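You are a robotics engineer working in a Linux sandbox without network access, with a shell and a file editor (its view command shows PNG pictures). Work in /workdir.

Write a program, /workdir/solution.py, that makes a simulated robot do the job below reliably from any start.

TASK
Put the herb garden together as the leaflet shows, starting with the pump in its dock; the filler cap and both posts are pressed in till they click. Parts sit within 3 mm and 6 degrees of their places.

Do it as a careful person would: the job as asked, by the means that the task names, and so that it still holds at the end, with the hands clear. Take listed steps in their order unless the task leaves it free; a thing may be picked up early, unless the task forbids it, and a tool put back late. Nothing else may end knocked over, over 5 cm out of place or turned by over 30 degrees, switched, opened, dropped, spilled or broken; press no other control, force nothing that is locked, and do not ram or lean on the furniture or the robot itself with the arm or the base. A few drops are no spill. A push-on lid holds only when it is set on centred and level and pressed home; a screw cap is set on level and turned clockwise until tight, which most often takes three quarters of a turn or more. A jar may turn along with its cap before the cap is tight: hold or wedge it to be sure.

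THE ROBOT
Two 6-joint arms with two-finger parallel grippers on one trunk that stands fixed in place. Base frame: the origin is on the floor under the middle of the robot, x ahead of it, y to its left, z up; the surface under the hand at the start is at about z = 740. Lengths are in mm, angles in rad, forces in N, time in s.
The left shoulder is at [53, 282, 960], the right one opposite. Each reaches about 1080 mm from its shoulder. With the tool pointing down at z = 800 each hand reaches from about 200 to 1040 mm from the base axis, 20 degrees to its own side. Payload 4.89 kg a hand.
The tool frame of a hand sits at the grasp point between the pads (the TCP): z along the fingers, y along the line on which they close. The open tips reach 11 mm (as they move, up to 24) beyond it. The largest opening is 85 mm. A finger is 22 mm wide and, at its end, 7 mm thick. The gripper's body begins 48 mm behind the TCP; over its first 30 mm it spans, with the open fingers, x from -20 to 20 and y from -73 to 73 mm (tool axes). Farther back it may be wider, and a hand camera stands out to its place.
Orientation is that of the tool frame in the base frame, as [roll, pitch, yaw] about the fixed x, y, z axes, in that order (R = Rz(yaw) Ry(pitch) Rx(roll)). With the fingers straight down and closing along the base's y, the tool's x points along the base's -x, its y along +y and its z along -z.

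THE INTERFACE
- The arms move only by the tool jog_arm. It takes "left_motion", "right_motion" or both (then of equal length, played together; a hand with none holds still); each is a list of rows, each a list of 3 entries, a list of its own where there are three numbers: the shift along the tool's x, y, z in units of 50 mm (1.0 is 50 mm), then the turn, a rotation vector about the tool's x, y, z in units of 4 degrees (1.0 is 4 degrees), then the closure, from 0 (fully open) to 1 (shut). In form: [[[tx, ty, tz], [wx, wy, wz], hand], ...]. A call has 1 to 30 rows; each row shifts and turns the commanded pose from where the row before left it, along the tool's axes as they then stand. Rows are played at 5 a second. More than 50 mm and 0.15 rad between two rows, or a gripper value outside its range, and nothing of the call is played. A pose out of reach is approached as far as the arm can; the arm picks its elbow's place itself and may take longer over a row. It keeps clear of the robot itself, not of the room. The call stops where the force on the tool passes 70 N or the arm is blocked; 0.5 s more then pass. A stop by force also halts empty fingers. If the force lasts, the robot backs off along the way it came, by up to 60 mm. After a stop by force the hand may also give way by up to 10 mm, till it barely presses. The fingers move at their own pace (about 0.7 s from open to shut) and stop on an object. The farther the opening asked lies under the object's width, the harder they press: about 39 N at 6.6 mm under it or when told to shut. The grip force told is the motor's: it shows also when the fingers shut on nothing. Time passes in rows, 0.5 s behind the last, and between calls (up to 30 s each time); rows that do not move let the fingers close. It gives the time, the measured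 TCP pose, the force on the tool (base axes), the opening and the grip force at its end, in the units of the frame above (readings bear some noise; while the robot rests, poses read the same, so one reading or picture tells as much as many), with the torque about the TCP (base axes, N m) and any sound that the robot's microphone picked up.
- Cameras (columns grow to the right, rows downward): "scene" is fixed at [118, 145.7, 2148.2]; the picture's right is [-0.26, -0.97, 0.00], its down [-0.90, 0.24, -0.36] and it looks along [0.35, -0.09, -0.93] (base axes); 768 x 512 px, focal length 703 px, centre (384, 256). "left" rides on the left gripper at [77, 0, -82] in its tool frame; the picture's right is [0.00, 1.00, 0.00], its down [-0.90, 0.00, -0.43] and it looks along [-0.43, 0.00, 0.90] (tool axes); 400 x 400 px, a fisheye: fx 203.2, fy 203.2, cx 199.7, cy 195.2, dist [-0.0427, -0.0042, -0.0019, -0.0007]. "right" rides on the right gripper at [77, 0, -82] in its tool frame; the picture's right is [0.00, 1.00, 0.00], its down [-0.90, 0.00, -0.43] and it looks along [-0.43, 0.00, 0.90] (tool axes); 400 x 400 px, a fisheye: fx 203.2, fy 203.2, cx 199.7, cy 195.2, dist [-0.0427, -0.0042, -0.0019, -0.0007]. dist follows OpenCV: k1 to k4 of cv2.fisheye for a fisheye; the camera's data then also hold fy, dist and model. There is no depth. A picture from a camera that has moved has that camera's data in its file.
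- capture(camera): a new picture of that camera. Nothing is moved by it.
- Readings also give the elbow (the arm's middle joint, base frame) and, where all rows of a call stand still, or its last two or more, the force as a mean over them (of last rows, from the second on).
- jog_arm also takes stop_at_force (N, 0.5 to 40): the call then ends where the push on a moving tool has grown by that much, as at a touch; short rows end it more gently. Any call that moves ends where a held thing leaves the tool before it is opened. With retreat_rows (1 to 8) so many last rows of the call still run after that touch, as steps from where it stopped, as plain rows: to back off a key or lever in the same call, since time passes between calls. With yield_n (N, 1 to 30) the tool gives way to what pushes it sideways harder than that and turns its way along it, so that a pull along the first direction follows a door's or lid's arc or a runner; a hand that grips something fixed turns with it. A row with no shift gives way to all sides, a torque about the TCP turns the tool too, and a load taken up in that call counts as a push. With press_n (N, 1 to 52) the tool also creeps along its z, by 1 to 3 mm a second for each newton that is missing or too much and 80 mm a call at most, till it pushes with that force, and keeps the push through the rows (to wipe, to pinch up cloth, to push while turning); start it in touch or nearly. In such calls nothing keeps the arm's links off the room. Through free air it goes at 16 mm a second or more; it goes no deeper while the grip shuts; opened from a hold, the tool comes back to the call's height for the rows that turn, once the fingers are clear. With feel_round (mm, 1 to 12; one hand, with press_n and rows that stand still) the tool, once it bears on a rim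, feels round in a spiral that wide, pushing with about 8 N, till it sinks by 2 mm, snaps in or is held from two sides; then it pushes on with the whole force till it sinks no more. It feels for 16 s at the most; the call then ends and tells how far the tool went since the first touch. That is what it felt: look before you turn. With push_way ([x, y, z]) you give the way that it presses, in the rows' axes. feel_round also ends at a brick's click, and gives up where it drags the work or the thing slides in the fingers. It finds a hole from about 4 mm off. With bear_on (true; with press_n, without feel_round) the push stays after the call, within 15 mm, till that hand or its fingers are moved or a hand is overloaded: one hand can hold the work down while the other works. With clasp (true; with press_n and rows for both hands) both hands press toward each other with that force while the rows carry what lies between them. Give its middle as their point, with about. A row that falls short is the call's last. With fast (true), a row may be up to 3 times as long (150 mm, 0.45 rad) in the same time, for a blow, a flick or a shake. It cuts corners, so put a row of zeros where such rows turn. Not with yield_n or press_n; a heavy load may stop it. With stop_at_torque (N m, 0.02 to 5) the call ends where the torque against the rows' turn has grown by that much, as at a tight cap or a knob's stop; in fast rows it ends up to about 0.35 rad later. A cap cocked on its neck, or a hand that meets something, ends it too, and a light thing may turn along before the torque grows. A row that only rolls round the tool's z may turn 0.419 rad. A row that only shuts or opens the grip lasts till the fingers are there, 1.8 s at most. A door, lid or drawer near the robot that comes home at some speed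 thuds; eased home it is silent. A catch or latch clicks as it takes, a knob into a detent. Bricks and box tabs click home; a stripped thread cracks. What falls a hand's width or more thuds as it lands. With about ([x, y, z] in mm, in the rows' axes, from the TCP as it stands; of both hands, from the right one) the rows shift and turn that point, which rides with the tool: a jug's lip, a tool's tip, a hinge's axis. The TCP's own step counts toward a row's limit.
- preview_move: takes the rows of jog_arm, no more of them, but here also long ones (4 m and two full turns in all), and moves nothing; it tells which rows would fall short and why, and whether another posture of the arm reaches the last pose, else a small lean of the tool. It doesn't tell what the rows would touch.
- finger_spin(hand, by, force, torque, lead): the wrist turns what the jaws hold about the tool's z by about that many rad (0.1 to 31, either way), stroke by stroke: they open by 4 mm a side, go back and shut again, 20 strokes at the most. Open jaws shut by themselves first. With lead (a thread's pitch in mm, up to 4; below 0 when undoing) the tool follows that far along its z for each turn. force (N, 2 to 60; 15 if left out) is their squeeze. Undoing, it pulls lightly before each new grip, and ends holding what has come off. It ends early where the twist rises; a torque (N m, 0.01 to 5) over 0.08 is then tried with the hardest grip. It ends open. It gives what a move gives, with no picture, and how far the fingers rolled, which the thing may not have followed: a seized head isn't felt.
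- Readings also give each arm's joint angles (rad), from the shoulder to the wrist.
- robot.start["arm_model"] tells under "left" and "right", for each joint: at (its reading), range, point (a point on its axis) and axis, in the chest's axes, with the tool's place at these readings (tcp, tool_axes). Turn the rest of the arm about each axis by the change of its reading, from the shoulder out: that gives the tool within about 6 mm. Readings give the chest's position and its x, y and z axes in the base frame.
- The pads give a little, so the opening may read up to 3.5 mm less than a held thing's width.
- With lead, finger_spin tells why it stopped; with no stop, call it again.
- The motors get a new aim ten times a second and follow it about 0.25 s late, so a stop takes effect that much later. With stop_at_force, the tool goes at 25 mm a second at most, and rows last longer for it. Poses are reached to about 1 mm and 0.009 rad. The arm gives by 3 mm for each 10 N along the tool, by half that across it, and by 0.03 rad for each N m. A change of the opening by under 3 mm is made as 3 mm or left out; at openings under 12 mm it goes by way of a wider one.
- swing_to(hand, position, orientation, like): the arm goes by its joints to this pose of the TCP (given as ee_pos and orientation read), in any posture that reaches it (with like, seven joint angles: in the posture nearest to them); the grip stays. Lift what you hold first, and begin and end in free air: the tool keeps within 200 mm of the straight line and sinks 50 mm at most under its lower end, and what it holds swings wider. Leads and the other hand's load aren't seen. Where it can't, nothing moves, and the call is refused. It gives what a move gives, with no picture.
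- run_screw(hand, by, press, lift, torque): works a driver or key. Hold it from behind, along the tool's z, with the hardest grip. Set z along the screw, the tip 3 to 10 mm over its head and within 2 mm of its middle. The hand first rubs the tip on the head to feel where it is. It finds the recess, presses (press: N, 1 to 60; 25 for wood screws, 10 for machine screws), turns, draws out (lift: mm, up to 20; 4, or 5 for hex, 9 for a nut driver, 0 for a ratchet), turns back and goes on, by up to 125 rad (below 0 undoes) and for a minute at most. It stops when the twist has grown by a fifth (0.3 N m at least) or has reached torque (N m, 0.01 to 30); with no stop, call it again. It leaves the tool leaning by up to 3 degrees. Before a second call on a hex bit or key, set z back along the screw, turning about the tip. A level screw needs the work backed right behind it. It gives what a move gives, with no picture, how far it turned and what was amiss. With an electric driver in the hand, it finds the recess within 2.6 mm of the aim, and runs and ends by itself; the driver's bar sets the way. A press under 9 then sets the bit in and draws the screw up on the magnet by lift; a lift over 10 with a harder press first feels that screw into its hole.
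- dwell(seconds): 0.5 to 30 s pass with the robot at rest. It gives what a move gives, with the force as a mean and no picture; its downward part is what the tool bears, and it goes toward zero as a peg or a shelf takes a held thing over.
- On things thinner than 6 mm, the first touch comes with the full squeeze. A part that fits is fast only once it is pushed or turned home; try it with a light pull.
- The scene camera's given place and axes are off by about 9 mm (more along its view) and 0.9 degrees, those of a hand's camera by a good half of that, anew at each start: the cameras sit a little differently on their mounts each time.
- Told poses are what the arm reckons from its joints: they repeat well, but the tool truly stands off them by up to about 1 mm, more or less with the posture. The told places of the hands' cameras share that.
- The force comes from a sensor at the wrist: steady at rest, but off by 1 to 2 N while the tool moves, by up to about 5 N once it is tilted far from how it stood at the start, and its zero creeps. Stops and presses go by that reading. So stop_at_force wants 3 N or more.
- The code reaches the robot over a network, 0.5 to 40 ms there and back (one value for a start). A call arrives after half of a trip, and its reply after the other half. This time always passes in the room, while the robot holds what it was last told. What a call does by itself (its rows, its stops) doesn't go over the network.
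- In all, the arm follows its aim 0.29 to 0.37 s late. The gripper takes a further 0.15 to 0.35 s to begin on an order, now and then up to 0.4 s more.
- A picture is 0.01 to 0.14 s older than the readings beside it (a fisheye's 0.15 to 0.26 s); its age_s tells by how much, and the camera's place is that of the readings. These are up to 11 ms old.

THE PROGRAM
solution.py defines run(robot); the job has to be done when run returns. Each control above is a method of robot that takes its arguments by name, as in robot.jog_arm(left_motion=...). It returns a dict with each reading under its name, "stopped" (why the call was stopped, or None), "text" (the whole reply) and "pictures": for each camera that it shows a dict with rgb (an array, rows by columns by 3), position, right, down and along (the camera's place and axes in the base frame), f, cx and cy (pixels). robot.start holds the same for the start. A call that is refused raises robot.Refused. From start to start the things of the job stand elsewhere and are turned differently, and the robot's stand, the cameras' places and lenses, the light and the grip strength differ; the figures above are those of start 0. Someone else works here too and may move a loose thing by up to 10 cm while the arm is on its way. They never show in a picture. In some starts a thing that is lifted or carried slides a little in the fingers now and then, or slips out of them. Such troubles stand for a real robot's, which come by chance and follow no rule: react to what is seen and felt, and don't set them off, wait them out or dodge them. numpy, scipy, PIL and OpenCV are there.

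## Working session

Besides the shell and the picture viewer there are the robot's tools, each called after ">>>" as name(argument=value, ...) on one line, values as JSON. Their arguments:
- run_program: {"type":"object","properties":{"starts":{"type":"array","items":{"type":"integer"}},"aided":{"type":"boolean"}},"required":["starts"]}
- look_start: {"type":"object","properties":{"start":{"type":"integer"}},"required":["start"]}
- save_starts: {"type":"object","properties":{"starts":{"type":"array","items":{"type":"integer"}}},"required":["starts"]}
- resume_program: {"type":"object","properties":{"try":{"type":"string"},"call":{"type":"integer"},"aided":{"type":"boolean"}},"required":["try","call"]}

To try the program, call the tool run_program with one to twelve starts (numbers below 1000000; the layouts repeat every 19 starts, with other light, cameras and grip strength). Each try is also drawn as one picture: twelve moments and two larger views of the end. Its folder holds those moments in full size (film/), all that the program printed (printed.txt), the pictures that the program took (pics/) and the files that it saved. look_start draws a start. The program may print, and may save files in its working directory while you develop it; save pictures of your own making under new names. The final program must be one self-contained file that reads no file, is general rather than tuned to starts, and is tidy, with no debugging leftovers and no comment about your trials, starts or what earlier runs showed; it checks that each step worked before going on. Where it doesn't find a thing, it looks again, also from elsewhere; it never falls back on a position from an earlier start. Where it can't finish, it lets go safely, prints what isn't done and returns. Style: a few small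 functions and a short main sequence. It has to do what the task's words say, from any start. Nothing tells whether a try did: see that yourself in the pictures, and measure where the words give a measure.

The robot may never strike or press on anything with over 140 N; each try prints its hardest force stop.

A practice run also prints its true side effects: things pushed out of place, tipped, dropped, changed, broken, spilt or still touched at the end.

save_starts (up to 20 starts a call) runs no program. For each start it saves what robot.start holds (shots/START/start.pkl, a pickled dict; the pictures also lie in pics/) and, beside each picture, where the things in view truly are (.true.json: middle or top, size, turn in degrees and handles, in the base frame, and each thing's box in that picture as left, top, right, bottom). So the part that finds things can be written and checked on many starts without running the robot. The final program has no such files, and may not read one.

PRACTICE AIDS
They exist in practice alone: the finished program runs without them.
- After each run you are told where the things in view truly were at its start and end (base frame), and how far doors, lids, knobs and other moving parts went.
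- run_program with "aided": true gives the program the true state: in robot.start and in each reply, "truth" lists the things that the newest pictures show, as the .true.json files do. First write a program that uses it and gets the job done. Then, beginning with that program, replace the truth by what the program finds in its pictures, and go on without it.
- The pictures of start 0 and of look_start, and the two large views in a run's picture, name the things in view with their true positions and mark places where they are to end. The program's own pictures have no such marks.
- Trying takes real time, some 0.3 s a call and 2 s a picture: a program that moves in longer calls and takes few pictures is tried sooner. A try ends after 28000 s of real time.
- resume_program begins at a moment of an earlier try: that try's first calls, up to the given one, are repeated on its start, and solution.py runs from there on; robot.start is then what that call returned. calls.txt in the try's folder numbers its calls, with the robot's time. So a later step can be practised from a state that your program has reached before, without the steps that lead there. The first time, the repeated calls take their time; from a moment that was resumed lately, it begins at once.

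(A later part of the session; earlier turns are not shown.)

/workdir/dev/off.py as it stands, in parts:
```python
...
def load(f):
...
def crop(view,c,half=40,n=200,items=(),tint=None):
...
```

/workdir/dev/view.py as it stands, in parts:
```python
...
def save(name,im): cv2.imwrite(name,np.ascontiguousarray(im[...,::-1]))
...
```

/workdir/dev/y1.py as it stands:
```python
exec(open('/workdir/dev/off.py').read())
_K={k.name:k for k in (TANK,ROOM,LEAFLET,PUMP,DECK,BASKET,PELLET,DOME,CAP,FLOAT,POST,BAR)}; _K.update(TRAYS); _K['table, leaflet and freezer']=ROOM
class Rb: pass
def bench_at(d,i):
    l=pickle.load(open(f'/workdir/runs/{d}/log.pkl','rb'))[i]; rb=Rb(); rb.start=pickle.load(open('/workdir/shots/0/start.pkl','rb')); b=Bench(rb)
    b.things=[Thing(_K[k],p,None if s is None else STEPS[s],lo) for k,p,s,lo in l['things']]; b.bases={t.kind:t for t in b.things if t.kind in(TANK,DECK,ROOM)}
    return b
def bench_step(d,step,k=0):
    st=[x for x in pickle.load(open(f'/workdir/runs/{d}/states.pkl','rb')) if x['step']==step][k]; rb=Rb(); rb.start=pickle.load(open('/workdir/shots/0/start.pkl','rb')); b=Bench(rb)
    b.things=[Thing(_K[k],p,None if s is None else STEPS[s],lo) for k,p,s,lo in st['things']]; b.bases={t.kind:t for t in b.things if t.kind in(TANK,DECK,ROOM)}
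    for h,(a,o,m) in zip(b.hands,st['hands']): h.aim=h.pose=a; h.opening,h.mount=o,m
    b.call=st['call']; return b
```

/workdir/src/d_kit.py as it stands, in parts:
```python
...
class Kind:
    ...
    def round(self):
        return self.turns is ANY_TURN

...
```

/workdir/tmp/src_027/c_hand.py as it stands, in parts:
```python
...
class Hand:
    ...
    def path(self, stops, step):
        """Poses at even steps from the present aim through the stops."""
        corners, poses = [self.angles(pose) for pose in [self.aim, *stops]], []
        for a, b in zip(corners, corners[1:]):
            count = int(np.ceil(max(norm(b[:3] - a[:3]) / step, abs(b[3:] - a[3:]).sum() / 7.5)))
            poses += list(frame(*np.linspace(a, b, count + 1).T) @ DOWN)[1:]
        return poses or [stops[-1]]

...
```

```bash
cd /workdir && python - <<'Q'
import glob,json,os
R='runs/028_start718'
caps=[l.split() for l in open(R+'/calls.txt') if 'capture' in l]
pics=sorted(p for p in glob.glob(R+'/pics/*.png') if not os.path.basename(p).startswith('000'))
print(len(caps),len(pics))
for c,p in zip(caps,pics):
    if 590<float(c[1])<1400:
        j=json.load(open(p[:-4]+'.json')) if os.path.exists(p[:-4]+'.json') else {}
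        print(c[0],c[1],os.path.basename(p),[round(v) for v in j.get('position',[])])
Q
```

```text
334 334
234 598.5 173_right.png [822, -100, 949]
236 604.5 175_right.png [884, -236, 908]
239 612.7 188_right.png [821, -98, 942]
241 617.3 191_scene.png [408, -258, 1883]
257 667.3 194_right.png [818, 73, 941]
260 675.5 196_right.png [748, -317, 915]
262 679.5 210_right.png [817, 73, 947]
278 729.6 213_scene.png [408, -258, 1883]
281 738.4 216_right.png [819, 18, 941]
283 743.1 218_right.png [805, -347, 915]
293 769.8 231_right.png [818, 18, 948]
295 773.9 233_scene.png [408, -258, 1883]
297 779.2 235_right.png [821, -41, 942]
299 786.3 237_right.png [839, -498, 930]
301 792.8 251_right.png [808, -60, 946]
303 796.7 253_scene.png [408, -258, 1883]
305 801.8 255_right.png [820, -96, 941]
308 820.3 257_right.png [886, -347, 914]
310 826.0 270_right.png [822, -98, 948]
312 828.0 272_scene.png [408, -258, 1883]
314 840.9 275_right.png [815, 73, 940]
326 873.1 277_right.png [645, -428, 895]
328 877.9 294_scene.png [408, -258, 1883]
330 882.8 297_right.png [817, 17, 938]
332 885.4 299_right.png [725, -429, 895]
334 901.1 316_scene.png [408, -258, 1883]
336 906.0 319_right.png [818, -37, 940]
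338 910.5 321_right.png [806, -431, 897]
340 921.7 332_left.png [793, 128, 1031]
348 940.2 334_left.png [652, -15, 1031]
350 945.2 336_left.png [824, -61, 1066]
352 949.7 338_scene.png [408, -258, 1883]
354 956.1 340_right.png [860, -274, 990]
356 961.8 342_right.png [685, -325, 990]
358 966.6 344_right.png [799, -434, 1022]
360 969.9 347_right.png [813, -307, 882]
362 983.9 349_right.png [768, -409, 911]
364 985.8 352_right.png [841, -367, 900]
366 987.5 354_right.png [820, -379, 895]
369 1005.0 367_scene.png [408, -258, 1883]
371 1009.0 369_left.png [632, 136, 989]
373 1013.9 371_left.png [521, -64, 988]
376 1034.5 373_left.png [675, 0, 1022]
378 1038.4 375_left.png [640, 61, 885]
380 1043.5 377_left.png [580, -52, 886]
383 1059.1 379_left.png [670, -59, 896]
385 1064.0 382_left.png [651, -16, 903]
387 1069.0 390_left.png [845, 75, 1053]
389 1084.0 392_left.png [653, -16, 1030]
391 1090.1 394_left.png [798, -68, 1066]
393 1092.7 396_scene.png [408, -258, 1883]
395 1104.1 398_right.png [792, -282, 989]
397 1108.6 400_right.png [631, -414, 965]
399 1113.6 402_right.png [834, -391, 1021]
401 1129.5 404_right.png [882, -411, 899]
403 1131.2 406_right.png [882, -463, 907]
405 1134.7 408_right.png [882, -463, 907]
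409 1147.4 411_left.png [707, 92, 992]
411 1151.7 414_left.png [509, -15, 989]
413 1156.9 416_left.png [710, -127, 988]
415 1163.2 419_right.png [645, -32, 885]
417 1168.9 421_right.png [577, -107, 885]
419 1174.7 423_right.png [687, -164, 886]
422 1182.9 426_left.png [743, 150, 1114]
424 1195.4 429_left.png [465, 87, 1109]
426 1202.0 431_left.png [645, -156, 1139]
429 1209.7 433_left.png [900, 88, 969]
431 1222.9 435_left.png [846, 41, 910]
433 1228.4 437_left.png [832, 12, 934]
448 1271.3 439_left.png [712, 96, 1143]
450 1277.1 441_left.png [465, 86, 1110]
452 1280.8 443_left.png [645, -157, 1140]
457 1293.7 446_left.png [868, 376, 905]
459 1298.0 448_left.png [842, 376, 902]
461 1303.2 450_left.png [879, 358, 903]
463 1309.3 454_left.png [844, 75, 1053]
465 1314.7 456_left.png [671, 57, 1032]
467 1319.8 458_left.png [797, -67, 1066]
470 1327.6 460_scene.png [408, -258, 1883]
472 1341.9 462_right.png [848, -296, 990]
474 1344.8 464_right.png [658, -411, 993]
476 1350.9 467_right.png [786, -456, 1022]
480 1372.4 469_right.png [817, -381, 895]
482 1374.2 471_right.png [725, -391, 886]
484 1375.9 474_right.png [791, -450, 901]
```

```bash
cd /workdir && sed -n '1,12p;40,48p;186,198p;316,345p' runs/028_start718/calls.txt | tr '\n' ';'; echo; wc -l runs/028_start718/calls.txt; ls runs/028_start718/pics | grep png | head -30 | tr '\n' ' '; cat runs/028_start718/pics/321_right.json
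```

```text
1 2.0 s jog_arm;2 3.4 s jog_arm;3 3.4 s capture;4 10.8 s jog_arm;5 10.8 s capture;6 15.2 s jog_arm;7 15.2 s capture;8 19.2 s jog_arm;9 19.2 s capture;10 24.5 s jog_arm;11 24.5 s capture;12 26.9 s jog_arm;40 115.3 s capture;41 117.5 s jog_arm;42 120.3 s jog_arm;43 122.3 s jog_arm;44 124.1 s jog_arm;45 130.7 s jog_arm;46 131.7 s jog_arm;47 133.1 s jog_arm;48 137.1 s jog_arm;186 479.9 s jog_arm;187 482.1 s jog_arm;188 483.3 s jog_arm;189 484.9 s jog_arm;190 489.9 s jog_arm;191 491.3 s jog_arm;192 497.7 s jog_arm;193 498.9 s jog_arm;194 500.1 s jog_arm;195 501.4 s jog_arm;196 506.5 s jog_arm;197 506.5 s capture;198 512.8 s jog_arm;316 846.6 s jog_arm;317 848.3 s jog_arm;318 850.3 s jog_arm;319 857.0 s jog_arm;320 858.4 s jog_arm;321 863.8 s jog_arm;322 865.0 s jog_arm;323 866.4 s jog_arm;324 868.0 s jog_arm;325 873.1 s jog_arm;326 873.1 s capture;327 877.9 s jog_arm;328 877.9 s capture;329 882.8 s jog_arm;330 882.8 s capture;331 885.4 s jog_arm;332 885.4 s capture;333 901.1 s jog_arm;334 901.1 s capture;335 906.0 s jog_arm;336 906.0 s capture;337 910.4 s jog_arm;338 910.5 s capture;339 921.7 s jog_arm;340 921.7 s capture;341 924.3 s jog_arm;342 927.3 s jog_arm;343 929.3 s jog_arm;344 930.5 s jog_arm;345 932.3 s jog_arm;
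992 runs/028_start718/calls.txt
000_left.png 000_right.png 000_scene.png 003_left.png 006_left.png 008_left.png 011_left.png 014_left.png 016_left.png 019_left.png 021_left.png 026_right.png 028_right.png 031_right.png 033_right.png 036_right.png 038_right.png 041_right.png 044_scene.png 048_left.png 052_left.png 069_left.png 073_scene.png 076_left.png 079_left.png 093_left.png 097_right.png 099_right.png 1002_left.png 1004_left.png {"position": [805.6, -431.3, 896.6], "right": [-0.9406, 0.3397, -0.0018], "down": [0.3055, 0.8481, 0.433], "along": [0.1486, 0.4066, -0.9014], "f": 203.2, "cx": 199.7, "cy": 195.2, "fy": 203.2, "dist": [-0.0427, -0.0042, -0.0019, -0.0007], "model": "fisheye", "age_s": 0.209}
```

```bash
cd /workdir && cat > dev/pm.py <<'Q'
import glob,json,os,sys
R=sys.argv[1]; a,b=float(sys.argv[2]),float(sys.argv[3])
caps=[l.split() for l in open(R+'/calls.txt') if 'capture' in l]
pics=sorted((p for p in glob.glob(R+'/pics/*.png') if not os.path.basename(p).startswith('000')),key=lambda p:int(os.path.basename(p).split('_')[0]))
for c,p in zip(caps,pics):
    if a<float(c[1])<b:
        j=json.load(open(p[:-4]+'.json'))
        print(c[0],c[1],os.path.basename(p),[round(v) for v in j.get('position',[])])
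Q
python dev/pm.py runs/028_start718 670 1100
```

```text
260 675.5 297_right.png [817, 17, 938]
262 679.5 299_right.png [725, -429, 895]
278 729.6 316_scene.png [408, -258, 1883]
281 738.4 319_right.png [818, -37, 940]
283 743.1 321_right.png [806, -431, 897]
293 769.8 332_left.png [793, 128, 1031]
295 773.9 334_left.png [652, -15, 1031]
297 779.2 336_left.png [824, -61, 1066]
299 786.3 338_scene.png [408, -258, 1883]
301 792.8 340_right.png [860, -274, 990]
303 796.7 342_right.png [685, -325, 990]
305 801.8 344_right.png [799, -434, 1022]
308 820.3 347_right.png [813, -307, 882]
310 826.0 349_right.png [768, -409, 911]
312 828.0 352_right.png [841, -367, 900]
314 840.9 354_right.png [820, -379, 895]
326 873.1 367_scene.png [408, -258, 1883]
328 877.9 369_left.png [632, 136, 989]
330 882.8 371_left.png [521, -64, 988]
332 885.4 373_left.png [675, 0, 1022]
334 901.1 375_left.png [640, 61, 885]
336 906.0 377_left.png [580, -52, 886]
338 910.5 379_left.png [670, -59, 896]
340 921.7 382_left.png [651, -16, 903]
348 940.2 390_left.png [845, 75, 1053]
350 945.2 392_left.png [653, -16, 1030]
352 949.7 394_left.png [798, -68, 1066]
354 956.1 396_scene.png [408, -258, 1883]
356 961.8 398_right.png [792, -282, 989]
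358 966.6 400_right.png [631, -414, 965]
360 969.9 402_right.png [834, -391, 1021]
362 983.9 404_right.png [882, -411, 899]
364 985.8 406_right.png [882, -463, 907]
366 987.5 408_right.png [882, -463, 907]
369 1005.0 411_left.png [707, 92, 992]
371 1009.0 414_left.png [509, -15, 989]
373 1013.9 416_left.png [710, -127, 988]
376 1034.5 419_right.png [645, -32, 885]
378 1038.4 421_right.png [577, -107, 885]
380 1043.5 423_right.png [687, -164, 886]
383 1059.1 426_left.png [743, 150, 1114]
385 1064.0 429_left.png [465, 87, 1109]
387 1069.0 431_left.png [645, -156, 1139]
389 1084.0 433_left.png [900, 88, 969]
391 1090.1 435_left.png [846, 41, 910]
393 1092.7 437_left.png [832, 12, 934]
```

```bash
cd /workdir && python - <<'Q'
from PIL import Image,ImageDraw
R='runs/028_start718/pics/'
names=['321_right','347_right','352_right','354_right','375_left','377_left','379_left','382_left']
W=Image.new('RGB',(1600,800))
for i,n in enumerate(names):
    im=Image.open(R+n+'.png').convert('RGB'); ImageDraw.Draw(im).text((5,5),n,fill='yellow'); W.paste(im,(400*(i%4),400*(i//4)))
W.save('tmp/d718a.png')
W=Image.new('RGB',(1536,1024))
for i,n in enumerate(['316_scene','338_scene','367_scene','396_scene']):
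    im=Image.open(R+n+'.png').convert('RGB'); ImageDraw.Draw(im).text((5,5),n,fill='yellow'); W.paste(im,(768*(i%2),512*(i//2)))
W.save('tmp/d718b.png')
Q
```

```text
(no output)
```

View /workdir/tmp/d718a.png

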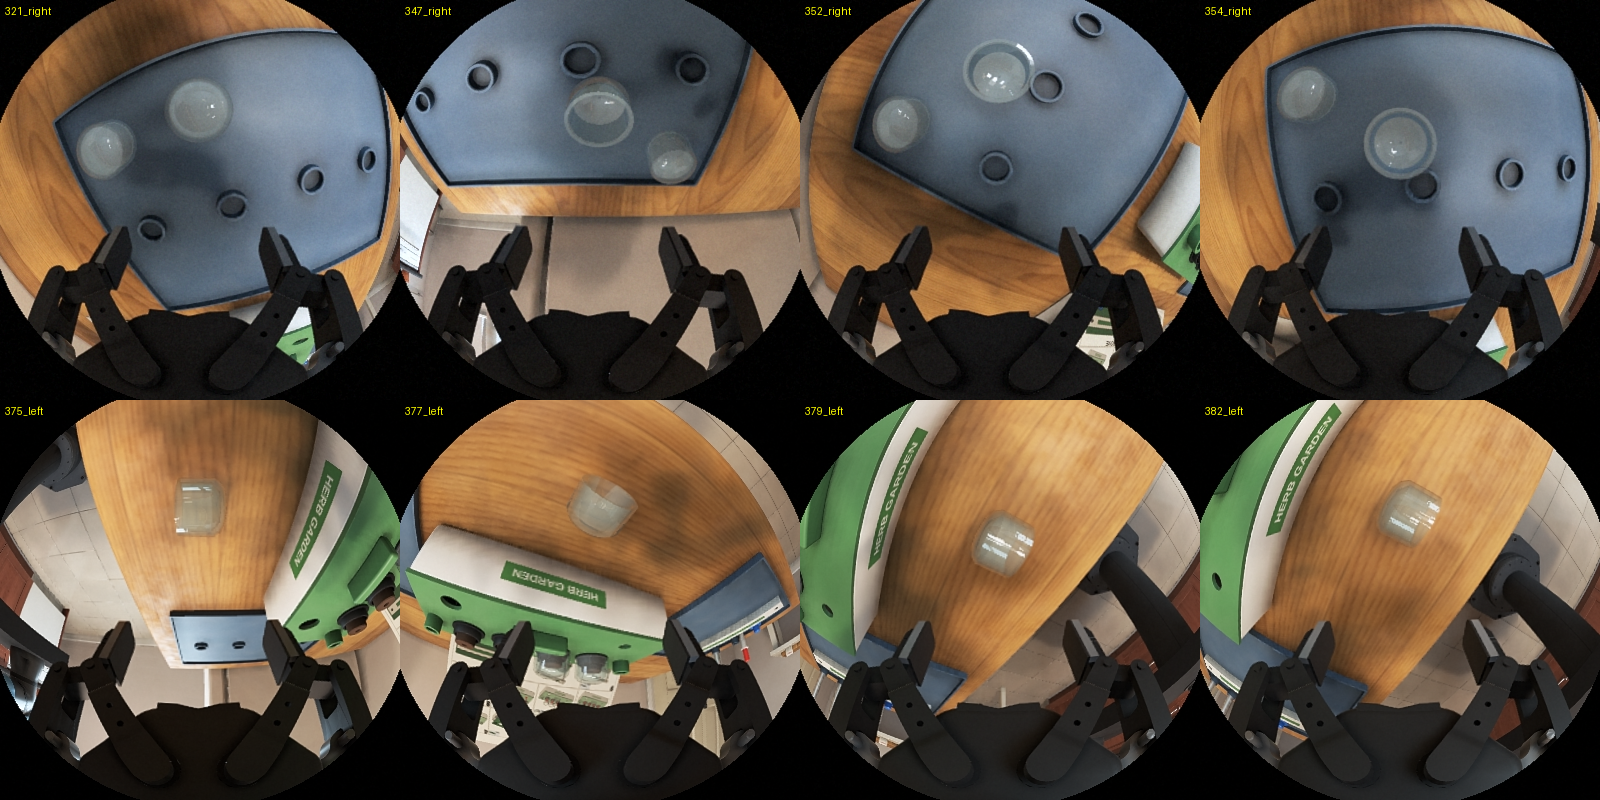

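View /workdir/tmp/d718b.png

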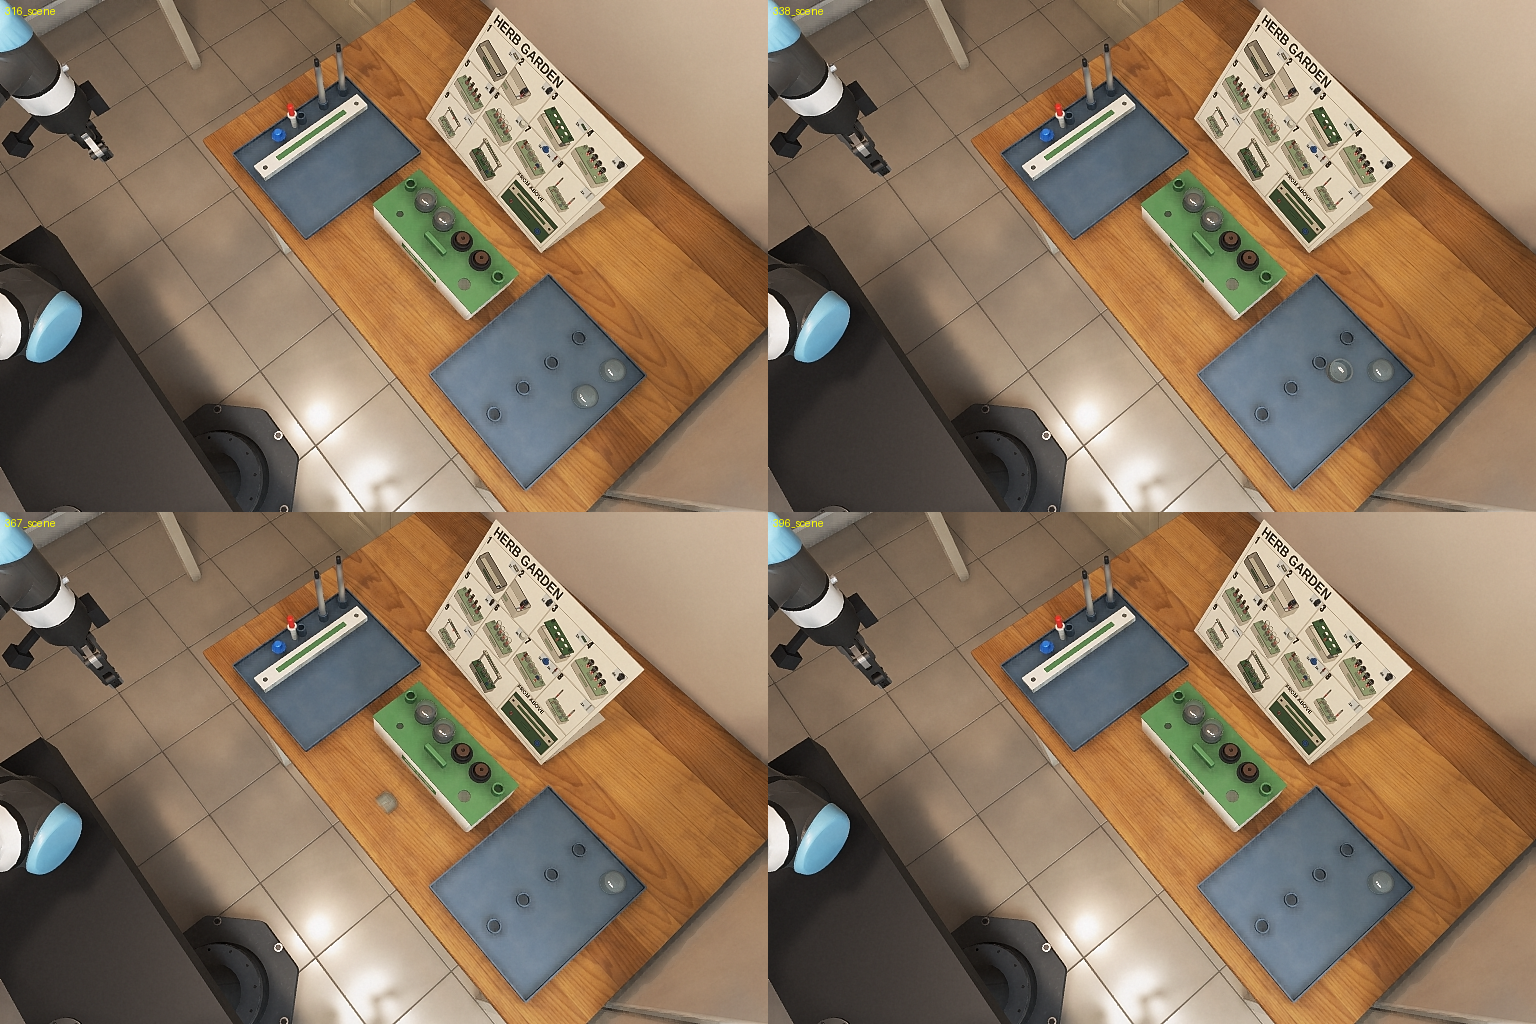

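```bash
cd /workdir && cat > solution.py <<'Q'
import numpy as np
def show(tag, r):
    print(tag, r.get('t'), r.get('left_ee_pos'), np.round(np.degrees(r['left_orientation']),1) if 'left_orientation' in r else '', r.get('left_grip_width'), r.get('left_force'), r.get('stopped'), r.get('heard'))
    for t in r.get('truth') or []:
        if 'dome' in str(t.get('name')) : print('   ', {k: v for k, v in t.items() if k != 'box'})
def run(robot):
    show('start', robot.start)
    show('cap', robot.capture(camera='left'))
    robot.capture(camera='scene')
    still = [[0, 0, 0], [0, 0, 0]]
    for w in (44, 40, 36, 0):
        show(f'grip {w}', robot.jog_arm(left_motion=[still + [1 - w / 85]]))
        show('cap', robot.capture(camera='left'))
    robot.capture(camera='scene')
Q
```

```text
(no output)
```

>>> resume_program(try="028_start718", call=342, aided=true)

```text
start 718: the program ran to its end; ended at 932 s after 11 calls; force stops 0; side effects: garden dome2 is still touched; picture: runs/029_start718/film.png
truly, at the start (base frame, mm): water pump middle [618.0, 440.0, 769.0], turned 1.0 degrees; grow deck middle [750.0, 270.0, 760.0], turned 1.0 degrees; grow basket middle [658.0, -265.0, 768.0], turned 104.0 degrees; peat pellet middle [836.0, -497.0, 767.0], turned -7.0 degrees; sprout dome middle [644.0, -428.0, 761.0], turned -90.0 degrees; grow basket middle [729.0, -234.0, 768.0], turned 47.0 degrees; peat pellet middle [748.0, -312.0, 771.0], turned 155.0 degrees; sprout dome middle [724.0, -429.0, 761.0], turned -90.0 degrees; grow basket middle [809.0, -276.0, 768.0], turned -47.0 degrees; peat pellet middle [805.0, -341.0, 771.0], turned -90.0 degrees; sprout dome middle [804.0, -429.0, 761.0], turned -90.0 degrees; grow basket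 middle [887.0, -231.0, 768.0], turned 100.0 degrees; peat pellet middle [885.0, -342.0, 771.0], turned -90.0 degrees; sprout dome middle [884.0, -430.0, 761.0], turned -90.0 degrees; float stick middle [737.0, 442.0, 784.0], turned -119.0 degrees; light bar middle [748.0, 389.0, 752.0], turned 1.0 degrees
truly, at the end (base frame, mm): grow deck middle [796.0, -14.0, 816.0], turned -90.0 degrees; grow basket middle [817.0, 71.0, 801.0], turned 144.0 degrees; peat pellet middle [817.0, -43.0, 807.0], turned 123.0 degrees; sprout dome middle [817.0, 71.0, 833.0], turned -22.0 degrees; grow basket middle [817.0, 15.0, 801.0], turned 88.0 degrees; peat pellet middle [816.0, 71.0, 807.0], turned -154.0 degrees; sprout dome middle [817.0, 15.0, 833.0], turned 0.0 degrees; grow basket middle [818.0, -43.0, 801.0], turned -37.0 degrees; peat pellet middle [817.0, 15.0, 807.0], turned -53.0 degrees; sprout dome middle [632.0, -14.0, 772.0], turned -88.0 degrees; grow basket middle [818.0, -97.0, 801.0], turned -180.0 degrees; peat pellet middle [818.0, -98.0, 807.0], turned -29.0 degrees; sprout dome middle [884.0, -430.0, 761.0], turned -90.0 degrees; float stick middle [737.0, 442.0, 784.0], turned -119.0 degrees; light bar middle [748.0, 389.0, 752.0], turned 1.0 degrees; filler cap middle [690.0, 441.0, 756.0], turned -89.0 degrees
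  0.3 -90.6] 36.4 [0.3, 1.1, -0.6] None None
    {'name': 'sprout dome', 'centre': [817.0, 71.0, 833.0], 'size': [46.0, 46.0, 35.0], 'yaw': -22.0, 'tilt': 0, 'foot_top_z': [815.0, 850.0]}
    {'name': 'sprout dome', 'centre': [817.0, 15.0, 833.0], 'size': [46.0, 46.0, 35.0], 'yaw': 0.0, 'tilt': 0, 'foot_top_z': [815.0, 850.0]}
    {'name': 'sprout dome', 'centre': [643.0, -14.0, 762.0], 'size': [46.0, 46.0, 35.0], 'yaw': -90.0, 'tilt': 88, 'foot_top_z': [739.0, 786.0]}
    {'name': 'sprout dome', 'centre': [884.0, -430.0, 761.0], 'size': [46.0, 46.0, 35.0], 'yaw': -90.0, 'tilt': 0, 'foot_top_z': [744.0, 779.0]}
cap None None  None None None None
    {'name': 'sprout dome', 'centre': [817.0, 71.0, 833.0], 'size': [46.0, 46.0, 35.0], 'yaw': -22.0, 'tilt': 0, 'foot_top_z': [815.0, 850.0]}
    {'name': 'sprout dome', 'centre': [817.0, 15.0, 833.0], 'size': [46.0, 46.0, 35.0], 'yaw': 0.0, 'tilt': 0, 'foot_top_z': [815.0, 850.0]}
    {'name': 'sprout dome', 'centre': [643.0, -14.0, 762.0], 'size': [46.0, 46.0, 35.0], 'yaw': -90.0, 'tilt': 88, 'foot_top_z': [739.0, 786.0]}
    {'name': 'sprout dome', 'centre': [884.0, -430.0, 761.0], 'size': [46.0, 46.0, 35.0], 'yaw': -90.0, 'tilt': 0, 'foot_top_z': [744.0, 779.0]}
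grip 0 932.2 [642.5, -14.5, 779.7] [180.    0.3 -90.6] 21.3 [0.5, 0.9, -0.3] None None
    {'name': 'sprout dome', 'centre': [817.0, 71.0, 833.0], 'size': [46.0, 46.0, 35.0], 'yaw': -22.0, 'tilt': 0, 'foot_top_z': [815.0, 850.0]}
    {'name': 'sprout dome', 'centre': [817.0, 15.0, 833.0], 'size': [46.0, 46.0, 35.0], 'yaw': 0.0, 'tilt': 0, 'foot_top_z': [815.0, 850.0]}
    {'name': 'sprout dome', 'centre': [632.0, -14.0, 772.0], 'size': [46.0, 46.0, 35.0], 'yaw': -88.0, 'tilt': 127, 'foot_top_z': [742.0, 801.0]}
    {'name': 'sprout dome', 'centre': [884.0, -430.0, 761.0], 'size': [46.0, 46.0, 35.0], 'yaw': -90.0, 'tilt': 0, 'foot_top_z': [744.0, 779.0]}
cap None None  None None None None
    {'name': 'sprout dome', 'centre': [817.0, 71.0, 833.0], 'size': [46.0, 46.0, 35.0], 'yaw': -22.0, 'tilt': 0, 'foot_top_z': [815.0, 850.0]}
    {'name': 'sprout dome', 'centre': [817.0, 15.0, 833.0], 'size': [46.0, 46.0, 35.0], 'yaw': 0.0, 'tilt': 0, 'foot_top_z': [815.0, 850.0]}
    {'name': 'sprout dome', 'centre': [632.0, -14.0, 772.0], 'size': [46.0, 46.0, 35.0], 'yaw': -88.0, 'tilt': 127, 'foot_top_z': [742.0, 801.0]}
    {'name': 'sprout dome', 'centre': [884.0, -430.0, 761.0], 'size': [46.0, 46.0, 35.0], 'yaw': -90.0, 'tilt': 0, 'foot_top_z': [744.0, 779.0]}
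```

```bash
cd /workdir && cp solution.py tmp/probe.py && cp tmp/final_027.py solution.py && ls runs | tail -2
```

```text
028_start718
029_start718
```

```bash
cd /workdir && grep -v "^ " runs/029_start718/printed.txt; grep "6[34][0-9].0, -1" runs/029_start718/printed.txt | uniq; ls runs/029_start718/pics | grep png; python - <<'Q'
from PIL import Image,ImageDraw
import glob,os
ps=sorted(glob.glob('/workdir/runs/029_start718/pics/*left.png'))
W=Image.new('RGB',(400*min(len(ps),4),400*((len(ps)+3)//4)))
for i,n in enumerate(ps):
    im=Image.open(n).convert('RGB').crop((100,150,300,350)).resize((400,400),Image.LANCZOS); ImageDraw.Draw(im).text((5,5),os.path.basename(n),fill='yellow'); W.paste(im,(400*(i%4),400*(i//4)))
W.save('/workdir/tmp/d718c.png')
Q
```

```text
start 927.3 [642.5, -14.5, 779.8] [180.    0.3 -90.6] 55.1 [0.3, 1.0, -0.5] None None
cap None None  None None None None
grip 44 928.6 [642.5, -14.5, 779.8] [180.    0.3 -90.6] 44.5 [0.1, 0.9, -0.4] None None
cap None None  None None None None
grip 40 929.8 [642.6, -14.5, 779.8] [180.    0.2 -90.6] 40.3 [0.0, 0.8, -0.3] None None
cap None None  None None None None
grip 36 930.8 [642.5, -14.5, 779.8] [180.    0.3 -90.6] 36.4 [0.3, 1.1, -0.6] None None
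cap None None  None None None None
grip 0 932.2 [642.5, -14.5, 779.7] [180.    0.3 -90.6] 21.3 [0.5, 0.9, -0.3] None None
cap None None  None None None None
    {'name': 'sprout dome', 'centre': [644.0, -14.0, 762.0], 'size': [46.0, 46.0, 35.0], 'yaw': -90.0, 'tilt': 88, 'foot_top_z': [739.0, 786.0]}
    {'name': 'sprout dome', 'centre': [643.0, -14.0, 762.0], 'size': [46.0, 46.0, 35.0], 'yaw': -90.0, 'tilt': 88, 'foot_top_z': [739.0, 786.0]}
    {'name': 'sprout dome', 'centre': [632.0, -14.0, 772.0], 'size': [46.0, 46.0, 35.0], 'yaw': -88.0, 'tilt': 127, 'foot_top_z': [742.0, 801.0]}
391_left.png
392_scene.png
394_left.png
396_left.png
398_left.png
400_left.png
401_scene.png
```

View /workdir/tmp/d718c.png

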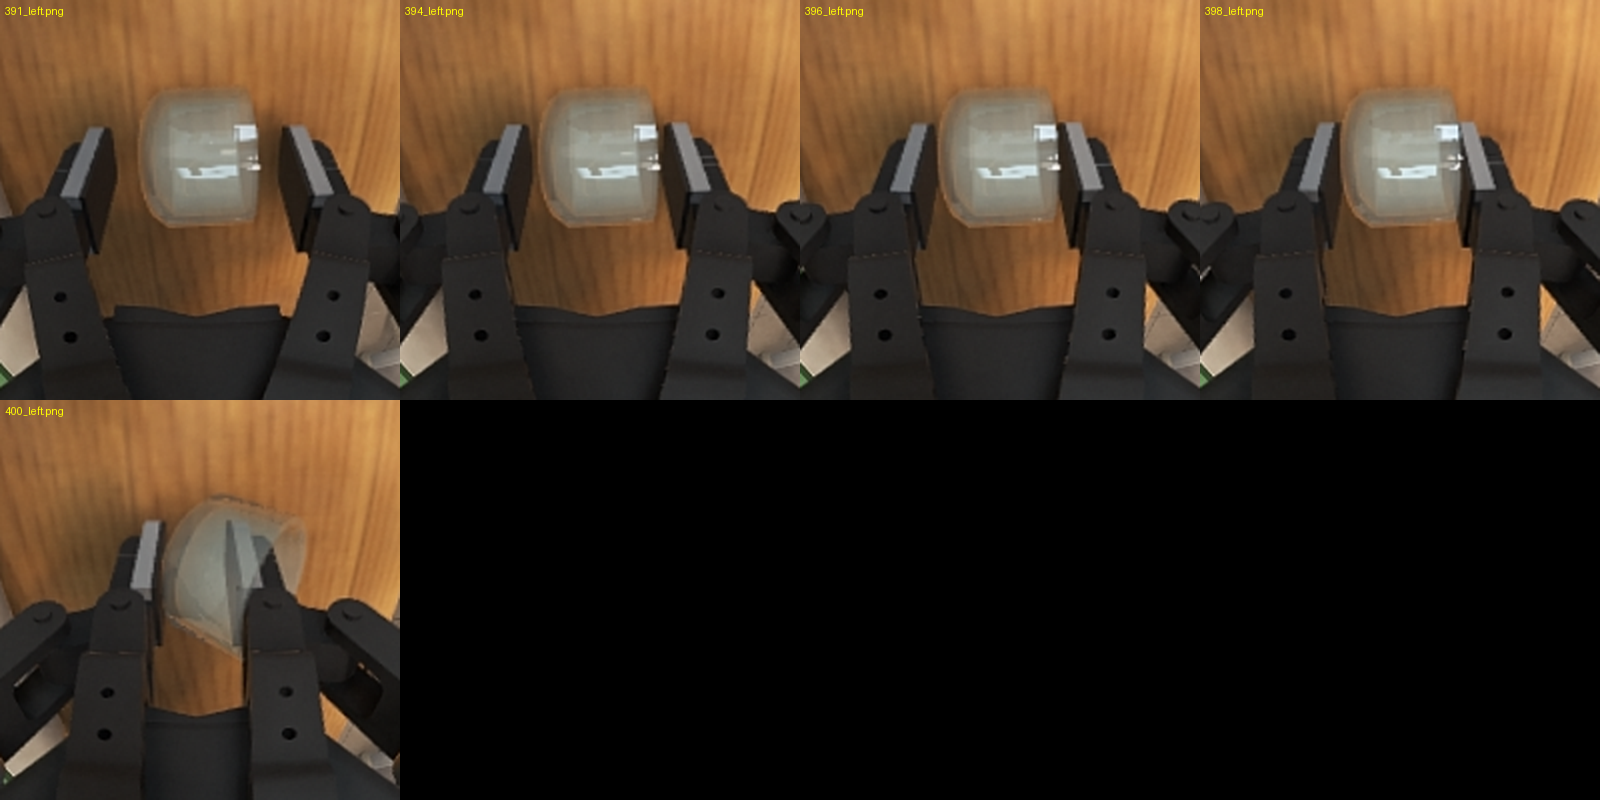

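```bash
cd /workdir; cat dev/trace.py; cat dev/mkdrops.py; cat dev/drops.py | head -c 600; cat dev/dr.py
```

```text
# ======== development tracing (not part of the final program)
import pickle, time, traceback, sys, glob, os
_NM={'pump':'water pump','light bar':'light bar','filler cap':'filler cap','float stick':'float stick','pellet':'peat pellet','basket':'grow basket','dome':'sprout dome','deck':'grow deck'}
_KINDS={k.name:k for k in (TANK,ROOM,LEAFLET,PUMP,DECK,BASKET,PELLET,DOME,CAP,FLOAT,POST,BAR)}; _KINDS.update(TRAYS); _KN={v:k for k,v in _KINDS.items()}; _KINDS['table, leaflet and freezer']=ROOM
_T0=time.time(); _CAP=3000; _LOG=[]; _SCENES=[]; _STATES=[]; _TXT=open('trace.txt','w'); _B=[]; _START=int(__import__('re').search(r'start(\d+)',os.getcwd())[1])
np.set_printoptions(precision=1,suppress=True,linewidth=220)
def _say(*a): print(*a,file=_TXT,flush=True)
def _true(reply,kind,p):
    c=[t for t in reply.get('truth') or [] if t['name']==_NM.get(kind.name)]
    return min(c,key=lambda t:norm(np.array(t['centre'])-p)) if c else None
def _err(reply,kind,pose):
    mid=(pose@frame(z=kind.height/2))[:3,3]; t=_true(reply,kind,mid)
    return '-' if t is None else f"true-est {np.array(t['centre'])-mid} tilt {t['tilt']}"+('' if kind.round else f" yaw {(t['yaw']-numbers(pose)[3]+90)%180-90:.1f}")
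def _caller():
    f=sys._getframe(2); n=[]
    while f and len(n)<3:
        if not f.f_code.co_name.startswith(('_','<')): n.append(f.f_code.co_name)
        f=f.f_back
    return '/'.join(n[::-1])
def _things(s): return [(_KN[t.kind],t.pose.copy(),t.step and _ALL.index(t.step),t.lost) for t in s.things]
def _pose(k,p): return f'{(p@frame(z=k.height/2))[:3,3]} tilt {angle(p[:3,2],UP):.0f}'
_ALL=list(STEPS); _CALLS=[0]; _LAST=[{}]; _STEP=[None]
def _wrap():
    play,look,read=Hand.play,Hand.look,Hand.read
    def _play(s,poses,**k):
        held=s.held; t0=s.reply['t']
        if time.time()-_T0>_CAP: raise KeyboardInterrupt
        try: return play(s,poses,**k)
        finally:
            _CALLS[0]+=s.reply['t']!=t0; r=s.reply['stopped']; _LAST[0]=s.reply
            r0=r and ('touch' if 'changed by as much' in r else r[:200])
            _say(f"  #{_CALLS[0]} t{s.reply['t']:.0f} {s.side[0]} {_caller()} n{len(poses)} {numbers(s.pose@DOWN)} lag{(s.pose-poses[-1])[:3,3]} w{s.width:.1f} F{s.force}",(f'HELD {(s.pose@s.hold)[:3,3]} '+_err(s.reply,held.kind,s.pose@s.hold)) if held else '',('STOP '+r0) if r else '',f"HEARD {s.reply['heard']}" if s.reply.get('heard') else '')
    def _look(s):
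        r=s.robot.capture(camera=s.side); _CALLS[0]+=1; pic=r['pictures'][s.side]; _LAST[0]=r
        _LOG.append(dict(name=_caller(),call=_CALLS[0],side=s.side,pic=pic,pose=s.pose,width=s.width,truth=r.get('truth'),mount=s.mount,things=_things(_B[0]),step=_STEP[0]))
        _say(f'  #{_CALLS[0]} pic {len(_LOG)-1}'); _B[0]._view=View(s,pic); return _B[0]._view
    Hand.play,Hand.look=_play,_look
    def after(name,note):
        f=getattr(Bench,name)
        def _g(s,*a,**k):
            try: r=f(s,*a,**k)
            except Trouble as e:
                if not hasattr(e,'said'): _say('TROUBLE',name,e); e.said=1
                raise
            _say(name.upper(),note(s,r,*a)); return r
        setattr(Bench,name,_g)
    init=Bench.__init__
    def _init(s,r):
        if r.start['t']>0: r.start['pictures']=pickle.load(open('/workdir/shots/0/start.pkl','rb'))['pictures']
        init(s,r); _B.append(s); s._t0=r.start['t']; s._m=[h.mount for h in s.hands]
    Bench.__init__=_init
    g=globals(); fit0,refine0=g['fit'],g['hunt']; last=[None]; fits=[]
    def _fit(*a,**k): last[0]=fit0(*a,**k); return last[0]
    def _hunt(kind,*a):
        r=refine0(kind,*a); fits.append(r); _say('HUNT',f'{r[0]:.2f}',r[1] is not None and _pose(kind,r[1])); return r
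    g['fit'],g['hunt']=_fit,_hunt
    after('calibrate',lambda s,r,h,t,*a:f"{h.side} {np.round(numbers(inv(s._m[s.hands.index(h)])@h.mount),2).tolist()} {np.round(numbers(t.pose),2).tolist()} "+_err(_LAST[0],t.kind,t.pose))
    after('survey',lambda s,r,h,*a:'\n    '.join(['']+[f'{t.kind.name} {numbers(t.pose)[:4]} '+('LOST' if t.lost is not None else _err(_LAST[0],t.kind,t.pose)) for t in s.things if t.kind in LOOSE_PARTS[h.side] or t.kind is TRAYS[h.side]]))
    def _conf(s,r,hand,shape,pose,spread,tool):
        kind=next((k for k in [*_KINDS.values(),*(x.looks for x in _ALL)] if k.shape is shape and k.grip),None) or _ALL[_STEP[0]].kind
        q=last[0]; _LOG[-1]['confirm']=(kind.name,shape is kind.shape,pose,q)
        return f"{kind.name} {'part' if shape is kind.shape else 'mate'} {numbers(q)[:4]} moved {(numbers(q)-numbers(pose))} m{score(shape,q,[s._view]):.2f} "+(_err(_LAST[0],kind,q) if shape is kind.shape else '')
    after('locate',_conf)
    after('lower',lambda s,r,h,t,*a:f'{h.held.kind.name} foot-goal {(h.pose@h.hold-t@h.hold)[:3,3]}')
    ov=Bench.overview
    def _ov(s):
        r=s._after=ov(s); _CALLS[0]+=1; return r
    Bench.overview=_ov
    def _leads(s,r,t):
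        _SCENES.append((s.before,s._after,t.kind.name,t.lost,[middle(t.kind,p) for p in r])); return f"{len(_SCENES)-1} {[middle(t.kind,p)[:2] for p in r]}"
    after('leads',_leads)
    after('push_home',lambda s,r,*a:''); after('nudge',lambda s,r,*a:r); after('set_aside',lambda s,r,*a:r)
    def _found(s,r,t):
        o=f"{t.kind.name} {_pose(t.kind,t.pose)} m{max(f[0] for f in fits if f[1] is not None and gap(f[1],t.pose)<.01):.2f} {_err(_LAST[0],t.kind,t.pose)}"; fits.clear(); return o
    after('find',_found)
    after('inspect',lambda s,r:f"{numbers(s.bases[TANK].pose)[:4]} lost {[t.kind.name for t in s.things if t.lost is not None]}")
    after('take',lambda s,r,t,w:f"{t.kind.name} w{w.grip.width} {w.hand.side} pitch {np.degrees(np.arccos(np.clip(-w.grasp[2,2],-1,1))):.0f} plan {w.cost:.0f}")
    after('install',lambda s,r,step:step.kind.name); after('explore',lambda s,r:'')
    inst=Bench.install
    def _inst(s,step):
        _STEP[0]=_ALL.index(step)
        if _STEP[0]>getattr(s,'_until',max(_DROPS.get(_START,[99]))): raise KeyboardInterrupt
        _STATES.append(dict(call=_CALLS[0],t=max(h.reply['t'] for h in s.hands),step=_STEP[0],things=_things(s),hands=[(h.aim,h.opening,h.mount) for h in s.hands],gains=[h.gains for h in s.hands],before=s.before))
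        _say(f'STEP {_STEP[0]} {step.kind.name} at call {_CALLS[0]}'); return inst(s,step)
    stock=Bench.take_stock; tries=Counter()
    def _stock(s):   # practice: give a hopeless part up and go on with the rest
        tries[_STEP[0]]+=1
        if _START in _DROPS and _STEP[0] is not None and tries[_STEP[0]]>5 and _ALL[_STEP[0]] in s.open_steps() and _STEP[0]!=1:
            i=_STEP[0]; gone=[i]+([j for j in(i+4,i+8) if j<14] if 2<=i<10 else [18] if i in(16,17) else [])
            _say('TROUBLE SKIPPED',gone)
            for j in gone:
                if _ALL[j] in STEPS: STEPS.remove(_ALL[j])
            for t in s.things:
                if t.lost is not None or t.fallen:
                    import copy; k=copy.copy(t.kind); _KN[k]=_KN[t.kind]; t.kind,t.lost=k,None
        return stock(s)
    Bench.take_stock=_stock
    Bench.install=_inst
    ex=Bench.explore
    def _ex(s):
        t=s.left.reply['t']
        if not s._t0: return ex(s)
        st=min((x for f in glob.glob(f'/workdir/runs/*_start{_START}/states.pkl') for x in pickle.load(open(f,'rb'))),key=lambda x:abs(x['t']-s._t0))
        s.things=[Thing(_KINDS[k],p,None if i is None else _ALL[i],l) for k,p,i,l in st['things']]; _CALLS[0]=st['call']
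        s.bases={t.kind:t for t in s.things if t.kind in (TANK,DECK,ROOM)}; s.before=st.get('before') or s.overview()
        for h,(a,o,m) in zip(s.hands,st['hands']): h.aim,h.opening,h.mount=a,o,m
        for h,g in zip(s.hands,st.get('gains',[])): h.gains=g
        for x in s.things:
            if x.fallen and x.lost is None: x.lost=x.pose
        s._until=st['step']+_MORE
        _say('RESUMED',st['step'],st['t'],t)
    Bench.explore=_ex
    travel=Bench.travel; drops={k:list(v) for k,v in _DROPS.get(_START,{}).items()}; origin={}; put=Bench.put; seat=[False]
    def _put(s,way,goal,into): 
        seat[0]=into; return put(s,way,goal,into)
    Bench.put=_put
    def _travel(s,hand,*stops):
        i=_STEP[0]
        if hand.held and seat[0] and drops.get(i):   # practice: let go on the way
            seat[0]=False; tries[i]=0; f=drops[i].pop(0); thing=hand.held
            if i in origin and origin[i][0] is hand:
                back=overhead(release(hand,thing.kind,thing.kind.grip,hand.hold,origin[i][1],s.obstacles(thing)),thing.kind)
                with suppress(Trouble): travel(s,hand,back)
                if not hand.held: raise Trouble('it slipped out of the fingers')
            origin.setdefault(i,(hand,thing.pose))
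            poses=hand.path([*route(hand,stops[0],s.obstacles(hand.held)),*stops],25); k=max(1,int(len(poses)*f)); poses+=[poses[-1]]*2
            if k>4: hand.play(poses[:k-4][-30:]) if k<=34 else (hand.play(poses[:k-34]),hand.play(poses[k-34:k-4]))
            if k>4: hand.play([poses[k-5]]*2)
            rows=poses[max(k-4,0):k+2]; out=[]; aim=hand.aim; hand.held=None
            for i,p in enumerate(rows):
                d=inv(aim)@p; aim=p
                out.append([list(d[:3,3]/50),list(Rotation.from_matrix(d[:3,:3]).as_rotvec(degrees=True)/4),1 if i<len(rows)-4 else 1-(hand.span+12)/85])
            hand.read(hand.robot.jog_arm(**{hand.side+'_motion':out})); _CALLS[0]+=1; hand.aim=hand.pose; hand.opening=hand.span+12
            thing.lost=hand.pose@hand.hold; raise Trouble(f'the {thing.kind.name} was let go for practice')
        return travel(s,hand,*stops)
    Bench.travel=_travel
_run=run; _print=print; print=lambda *a,**k:_print(*a,**{"file":_TXT,"flush":True,**k})
def run(robot):
    t0=time.time(); _wrap()
    try: _run(robot)
    except KeyboardInterrupt: pass
    except Exception: _say(traceback.format_exc()); _print("EXC",traceback.format_exc()[-120:])
    if _B: _say('OPEN',[_ALL.index(s) for s in _B[0].open_steps()])
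    pickle.dump(_LOG,open('log.pkl','wb')); pickle.dump(_SCENES,open('scenes.pkl','wb')); pickle.dump(_STATES,open('states.pkl','wb')); _say('real',time.time()-t0,'cpu',time.process_time())
import sys,random
# mkdrops.py STEPxN,STEPxN.. start... : random practice drops; the try ends after the last step named
D={}
for s in map(int,sys.argv[2:]):
    r=random.Random(s); D[s]={int(a.split('x')[0]):[round(r.uniform(.1,1.15) ,2) for _ in range(int(a.split('x')[1]))] for a in sys.argv[1].split(',')}
    D[s]={k:[min(x,1) for x in v] for k,v in D[s].items()}
open('/workdir/dev/drops.py','w').write(f'_DROPS={D}\n'); print(D)
_DROPS={}
import sys,re,glob
# dr.py RUN : one line per troubled step with finds, takes and troubles
for d in [g for a in sys.argv[1:] for g in sorted(glob.glob(f'/workdir/runs/{a}' if 'start' in a else f'/workdir/runs/{a}_*'))]:
    print('==',d.split('/')[-1]); cur=None; items=[]; pic=0; nf=0
    def flush():
        if any(i.startswith('!') and i[1:5] not in ('OPEN','real') for i in items): print(f'{cur}:',' '.join(items)[:2500].replace('h h','hh').replace('h h','hh').replace('!DROP','\n   DROP'))
    for l in open(d+'/trace.txt'):
        m=re.search(r' pic (\d+)',l); pic=m[1] if m else pic
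        if l.startswith('STEP'):
            s=' '.join(l.split()[1:3])
            if s!=cur: flush(); cur=s; items=[]
        elif l.startswith('TROUBLE'):
            t=re.sub(r'^TROUBLE \w+ (the )?','',l.strip()) if 'SKIP' not in l else 'SKIP'
            items.append('!DROP' if 'practice' in t else '!'+t[:60]+';')
        elif l.startswith('FIND'):
            m=re.match(r'FIND (.*?) \[(.*?)\] tilt (\d+) m([\d.]+) (true-est \[(.*?)\] tilt (\d+))?',l)
            e=f" e{sum(float(x)**2 for x in m[6].split())**.5:.0f}/{m[7]}°" if m[5] else ''
            items.append(f"F{nf}({m[1][:4]} {','.join(str(round(float(x))) for x in m[2].split())} {m[3]}° m{m[4]}{e})"); nf+=1
        elif l.startswith('TAKE'): w=l.split(); items.append(f'{w[-5][0]}{w[-3]}{w[-6]}')
        elif l.startswith('HUNT'): items.append('h')
        elif l.startswith(('FREE','NUDGE','SET_ASIDE')): items.append(l.strip())
        elif l.startswith('INSTALL'): items.append('OK')
        elif l.startswith(('Traceback','OPEN','real')): items.append('!'+l.strip()[:40])
    flush()
```

```bash
cd /workdir && grep -h -i "way" runs/02[0-6]_start*/trace.txt | head -8; cat dev/s1.py
```

```text
  #533 t1709 r next_way/free/creep n29 [ 937.3 -353.3  794.1   -0.1  -14.9    0. ] lag[ 0.3  0.6 14. ] w0.0 F[-0.2 -1.2 -0.2]  STOP touch 
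  #534 t1711 r approach/next_way/free n8 [ 934.  -323.7  794.1   -0.1  -15.1   -0.1] lag[-0.4 -0.3 -0. ] w0.0 F[ 1.4 -2.4  3.5]   
  #535 t1713 r next_way/free/move n4 [ 933.4 -323.4  841.9   -0.1  -15.1   -0.1] lag[-0.9  0.1 -2.2] w0.0 F[-0.6 -1.5 -1.4]   
    tool = self.put(way, goal, True)
    seat[0]=into; return put(s,way,goal,into)
    tool = self.put(way, goal, True)
    seat[0]=into; return put(s,way,goal,into)
  #476 t1514 r next_way/free/creep n29 [ 815.2 -188.8  789.3   90.     0.1   -0.1] lag[ 0.3  0.7 13.3] w0.0 F[-0.4  0.6  1.9]  STOP touch 
exec(open('/workdir/dev/y1.py').read())
S=pickle.load(open('/workdir/dev/stuck.pkl','rb')); START=pickle.load(open('/workdir/shots/0/start.pkl','rb'))
def case(key):
    s=S[key]; rb=Rb(); rb.start=START; b=Bench(rb)
    b.things=[Thing(_K[k],p,None if st is None else STEPS[st],lo) for k,p,st,lo in s['things']]; b.bases={t.kind:t for t in b.things if t.kind in(TANK,DECK,ROOM)}
    for h in b.hands: h.aim=h.pose=h.rest
    t=b.things[s['i']]; t.lost=None
    steps=[x for x in b.open_steps() if x.kind is t.kind]
    return b,t,(steps[0] if steps else None)
def why(hand,tool,opening,things):
    arm,spare,_,tw=hand.posture(tool[None]); balls=np.vstack([gripper(opening),(83,0,-95,30)])
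    c=np.concatenate([carry(tool[None],balls[:,:3]),arm],1); r=clearances(things,c,np.r_[balls[:,3],45,45,[58]*8])[0]
    return f"lean {lean(tool):.0f} spare {spare[0]:.0f} twist {tw[0]:.0f} "+' '.join(f'{things[i].kind.name[:6]}:{r[i]:.1f}' for i in np.argsort(r)[:3])
```

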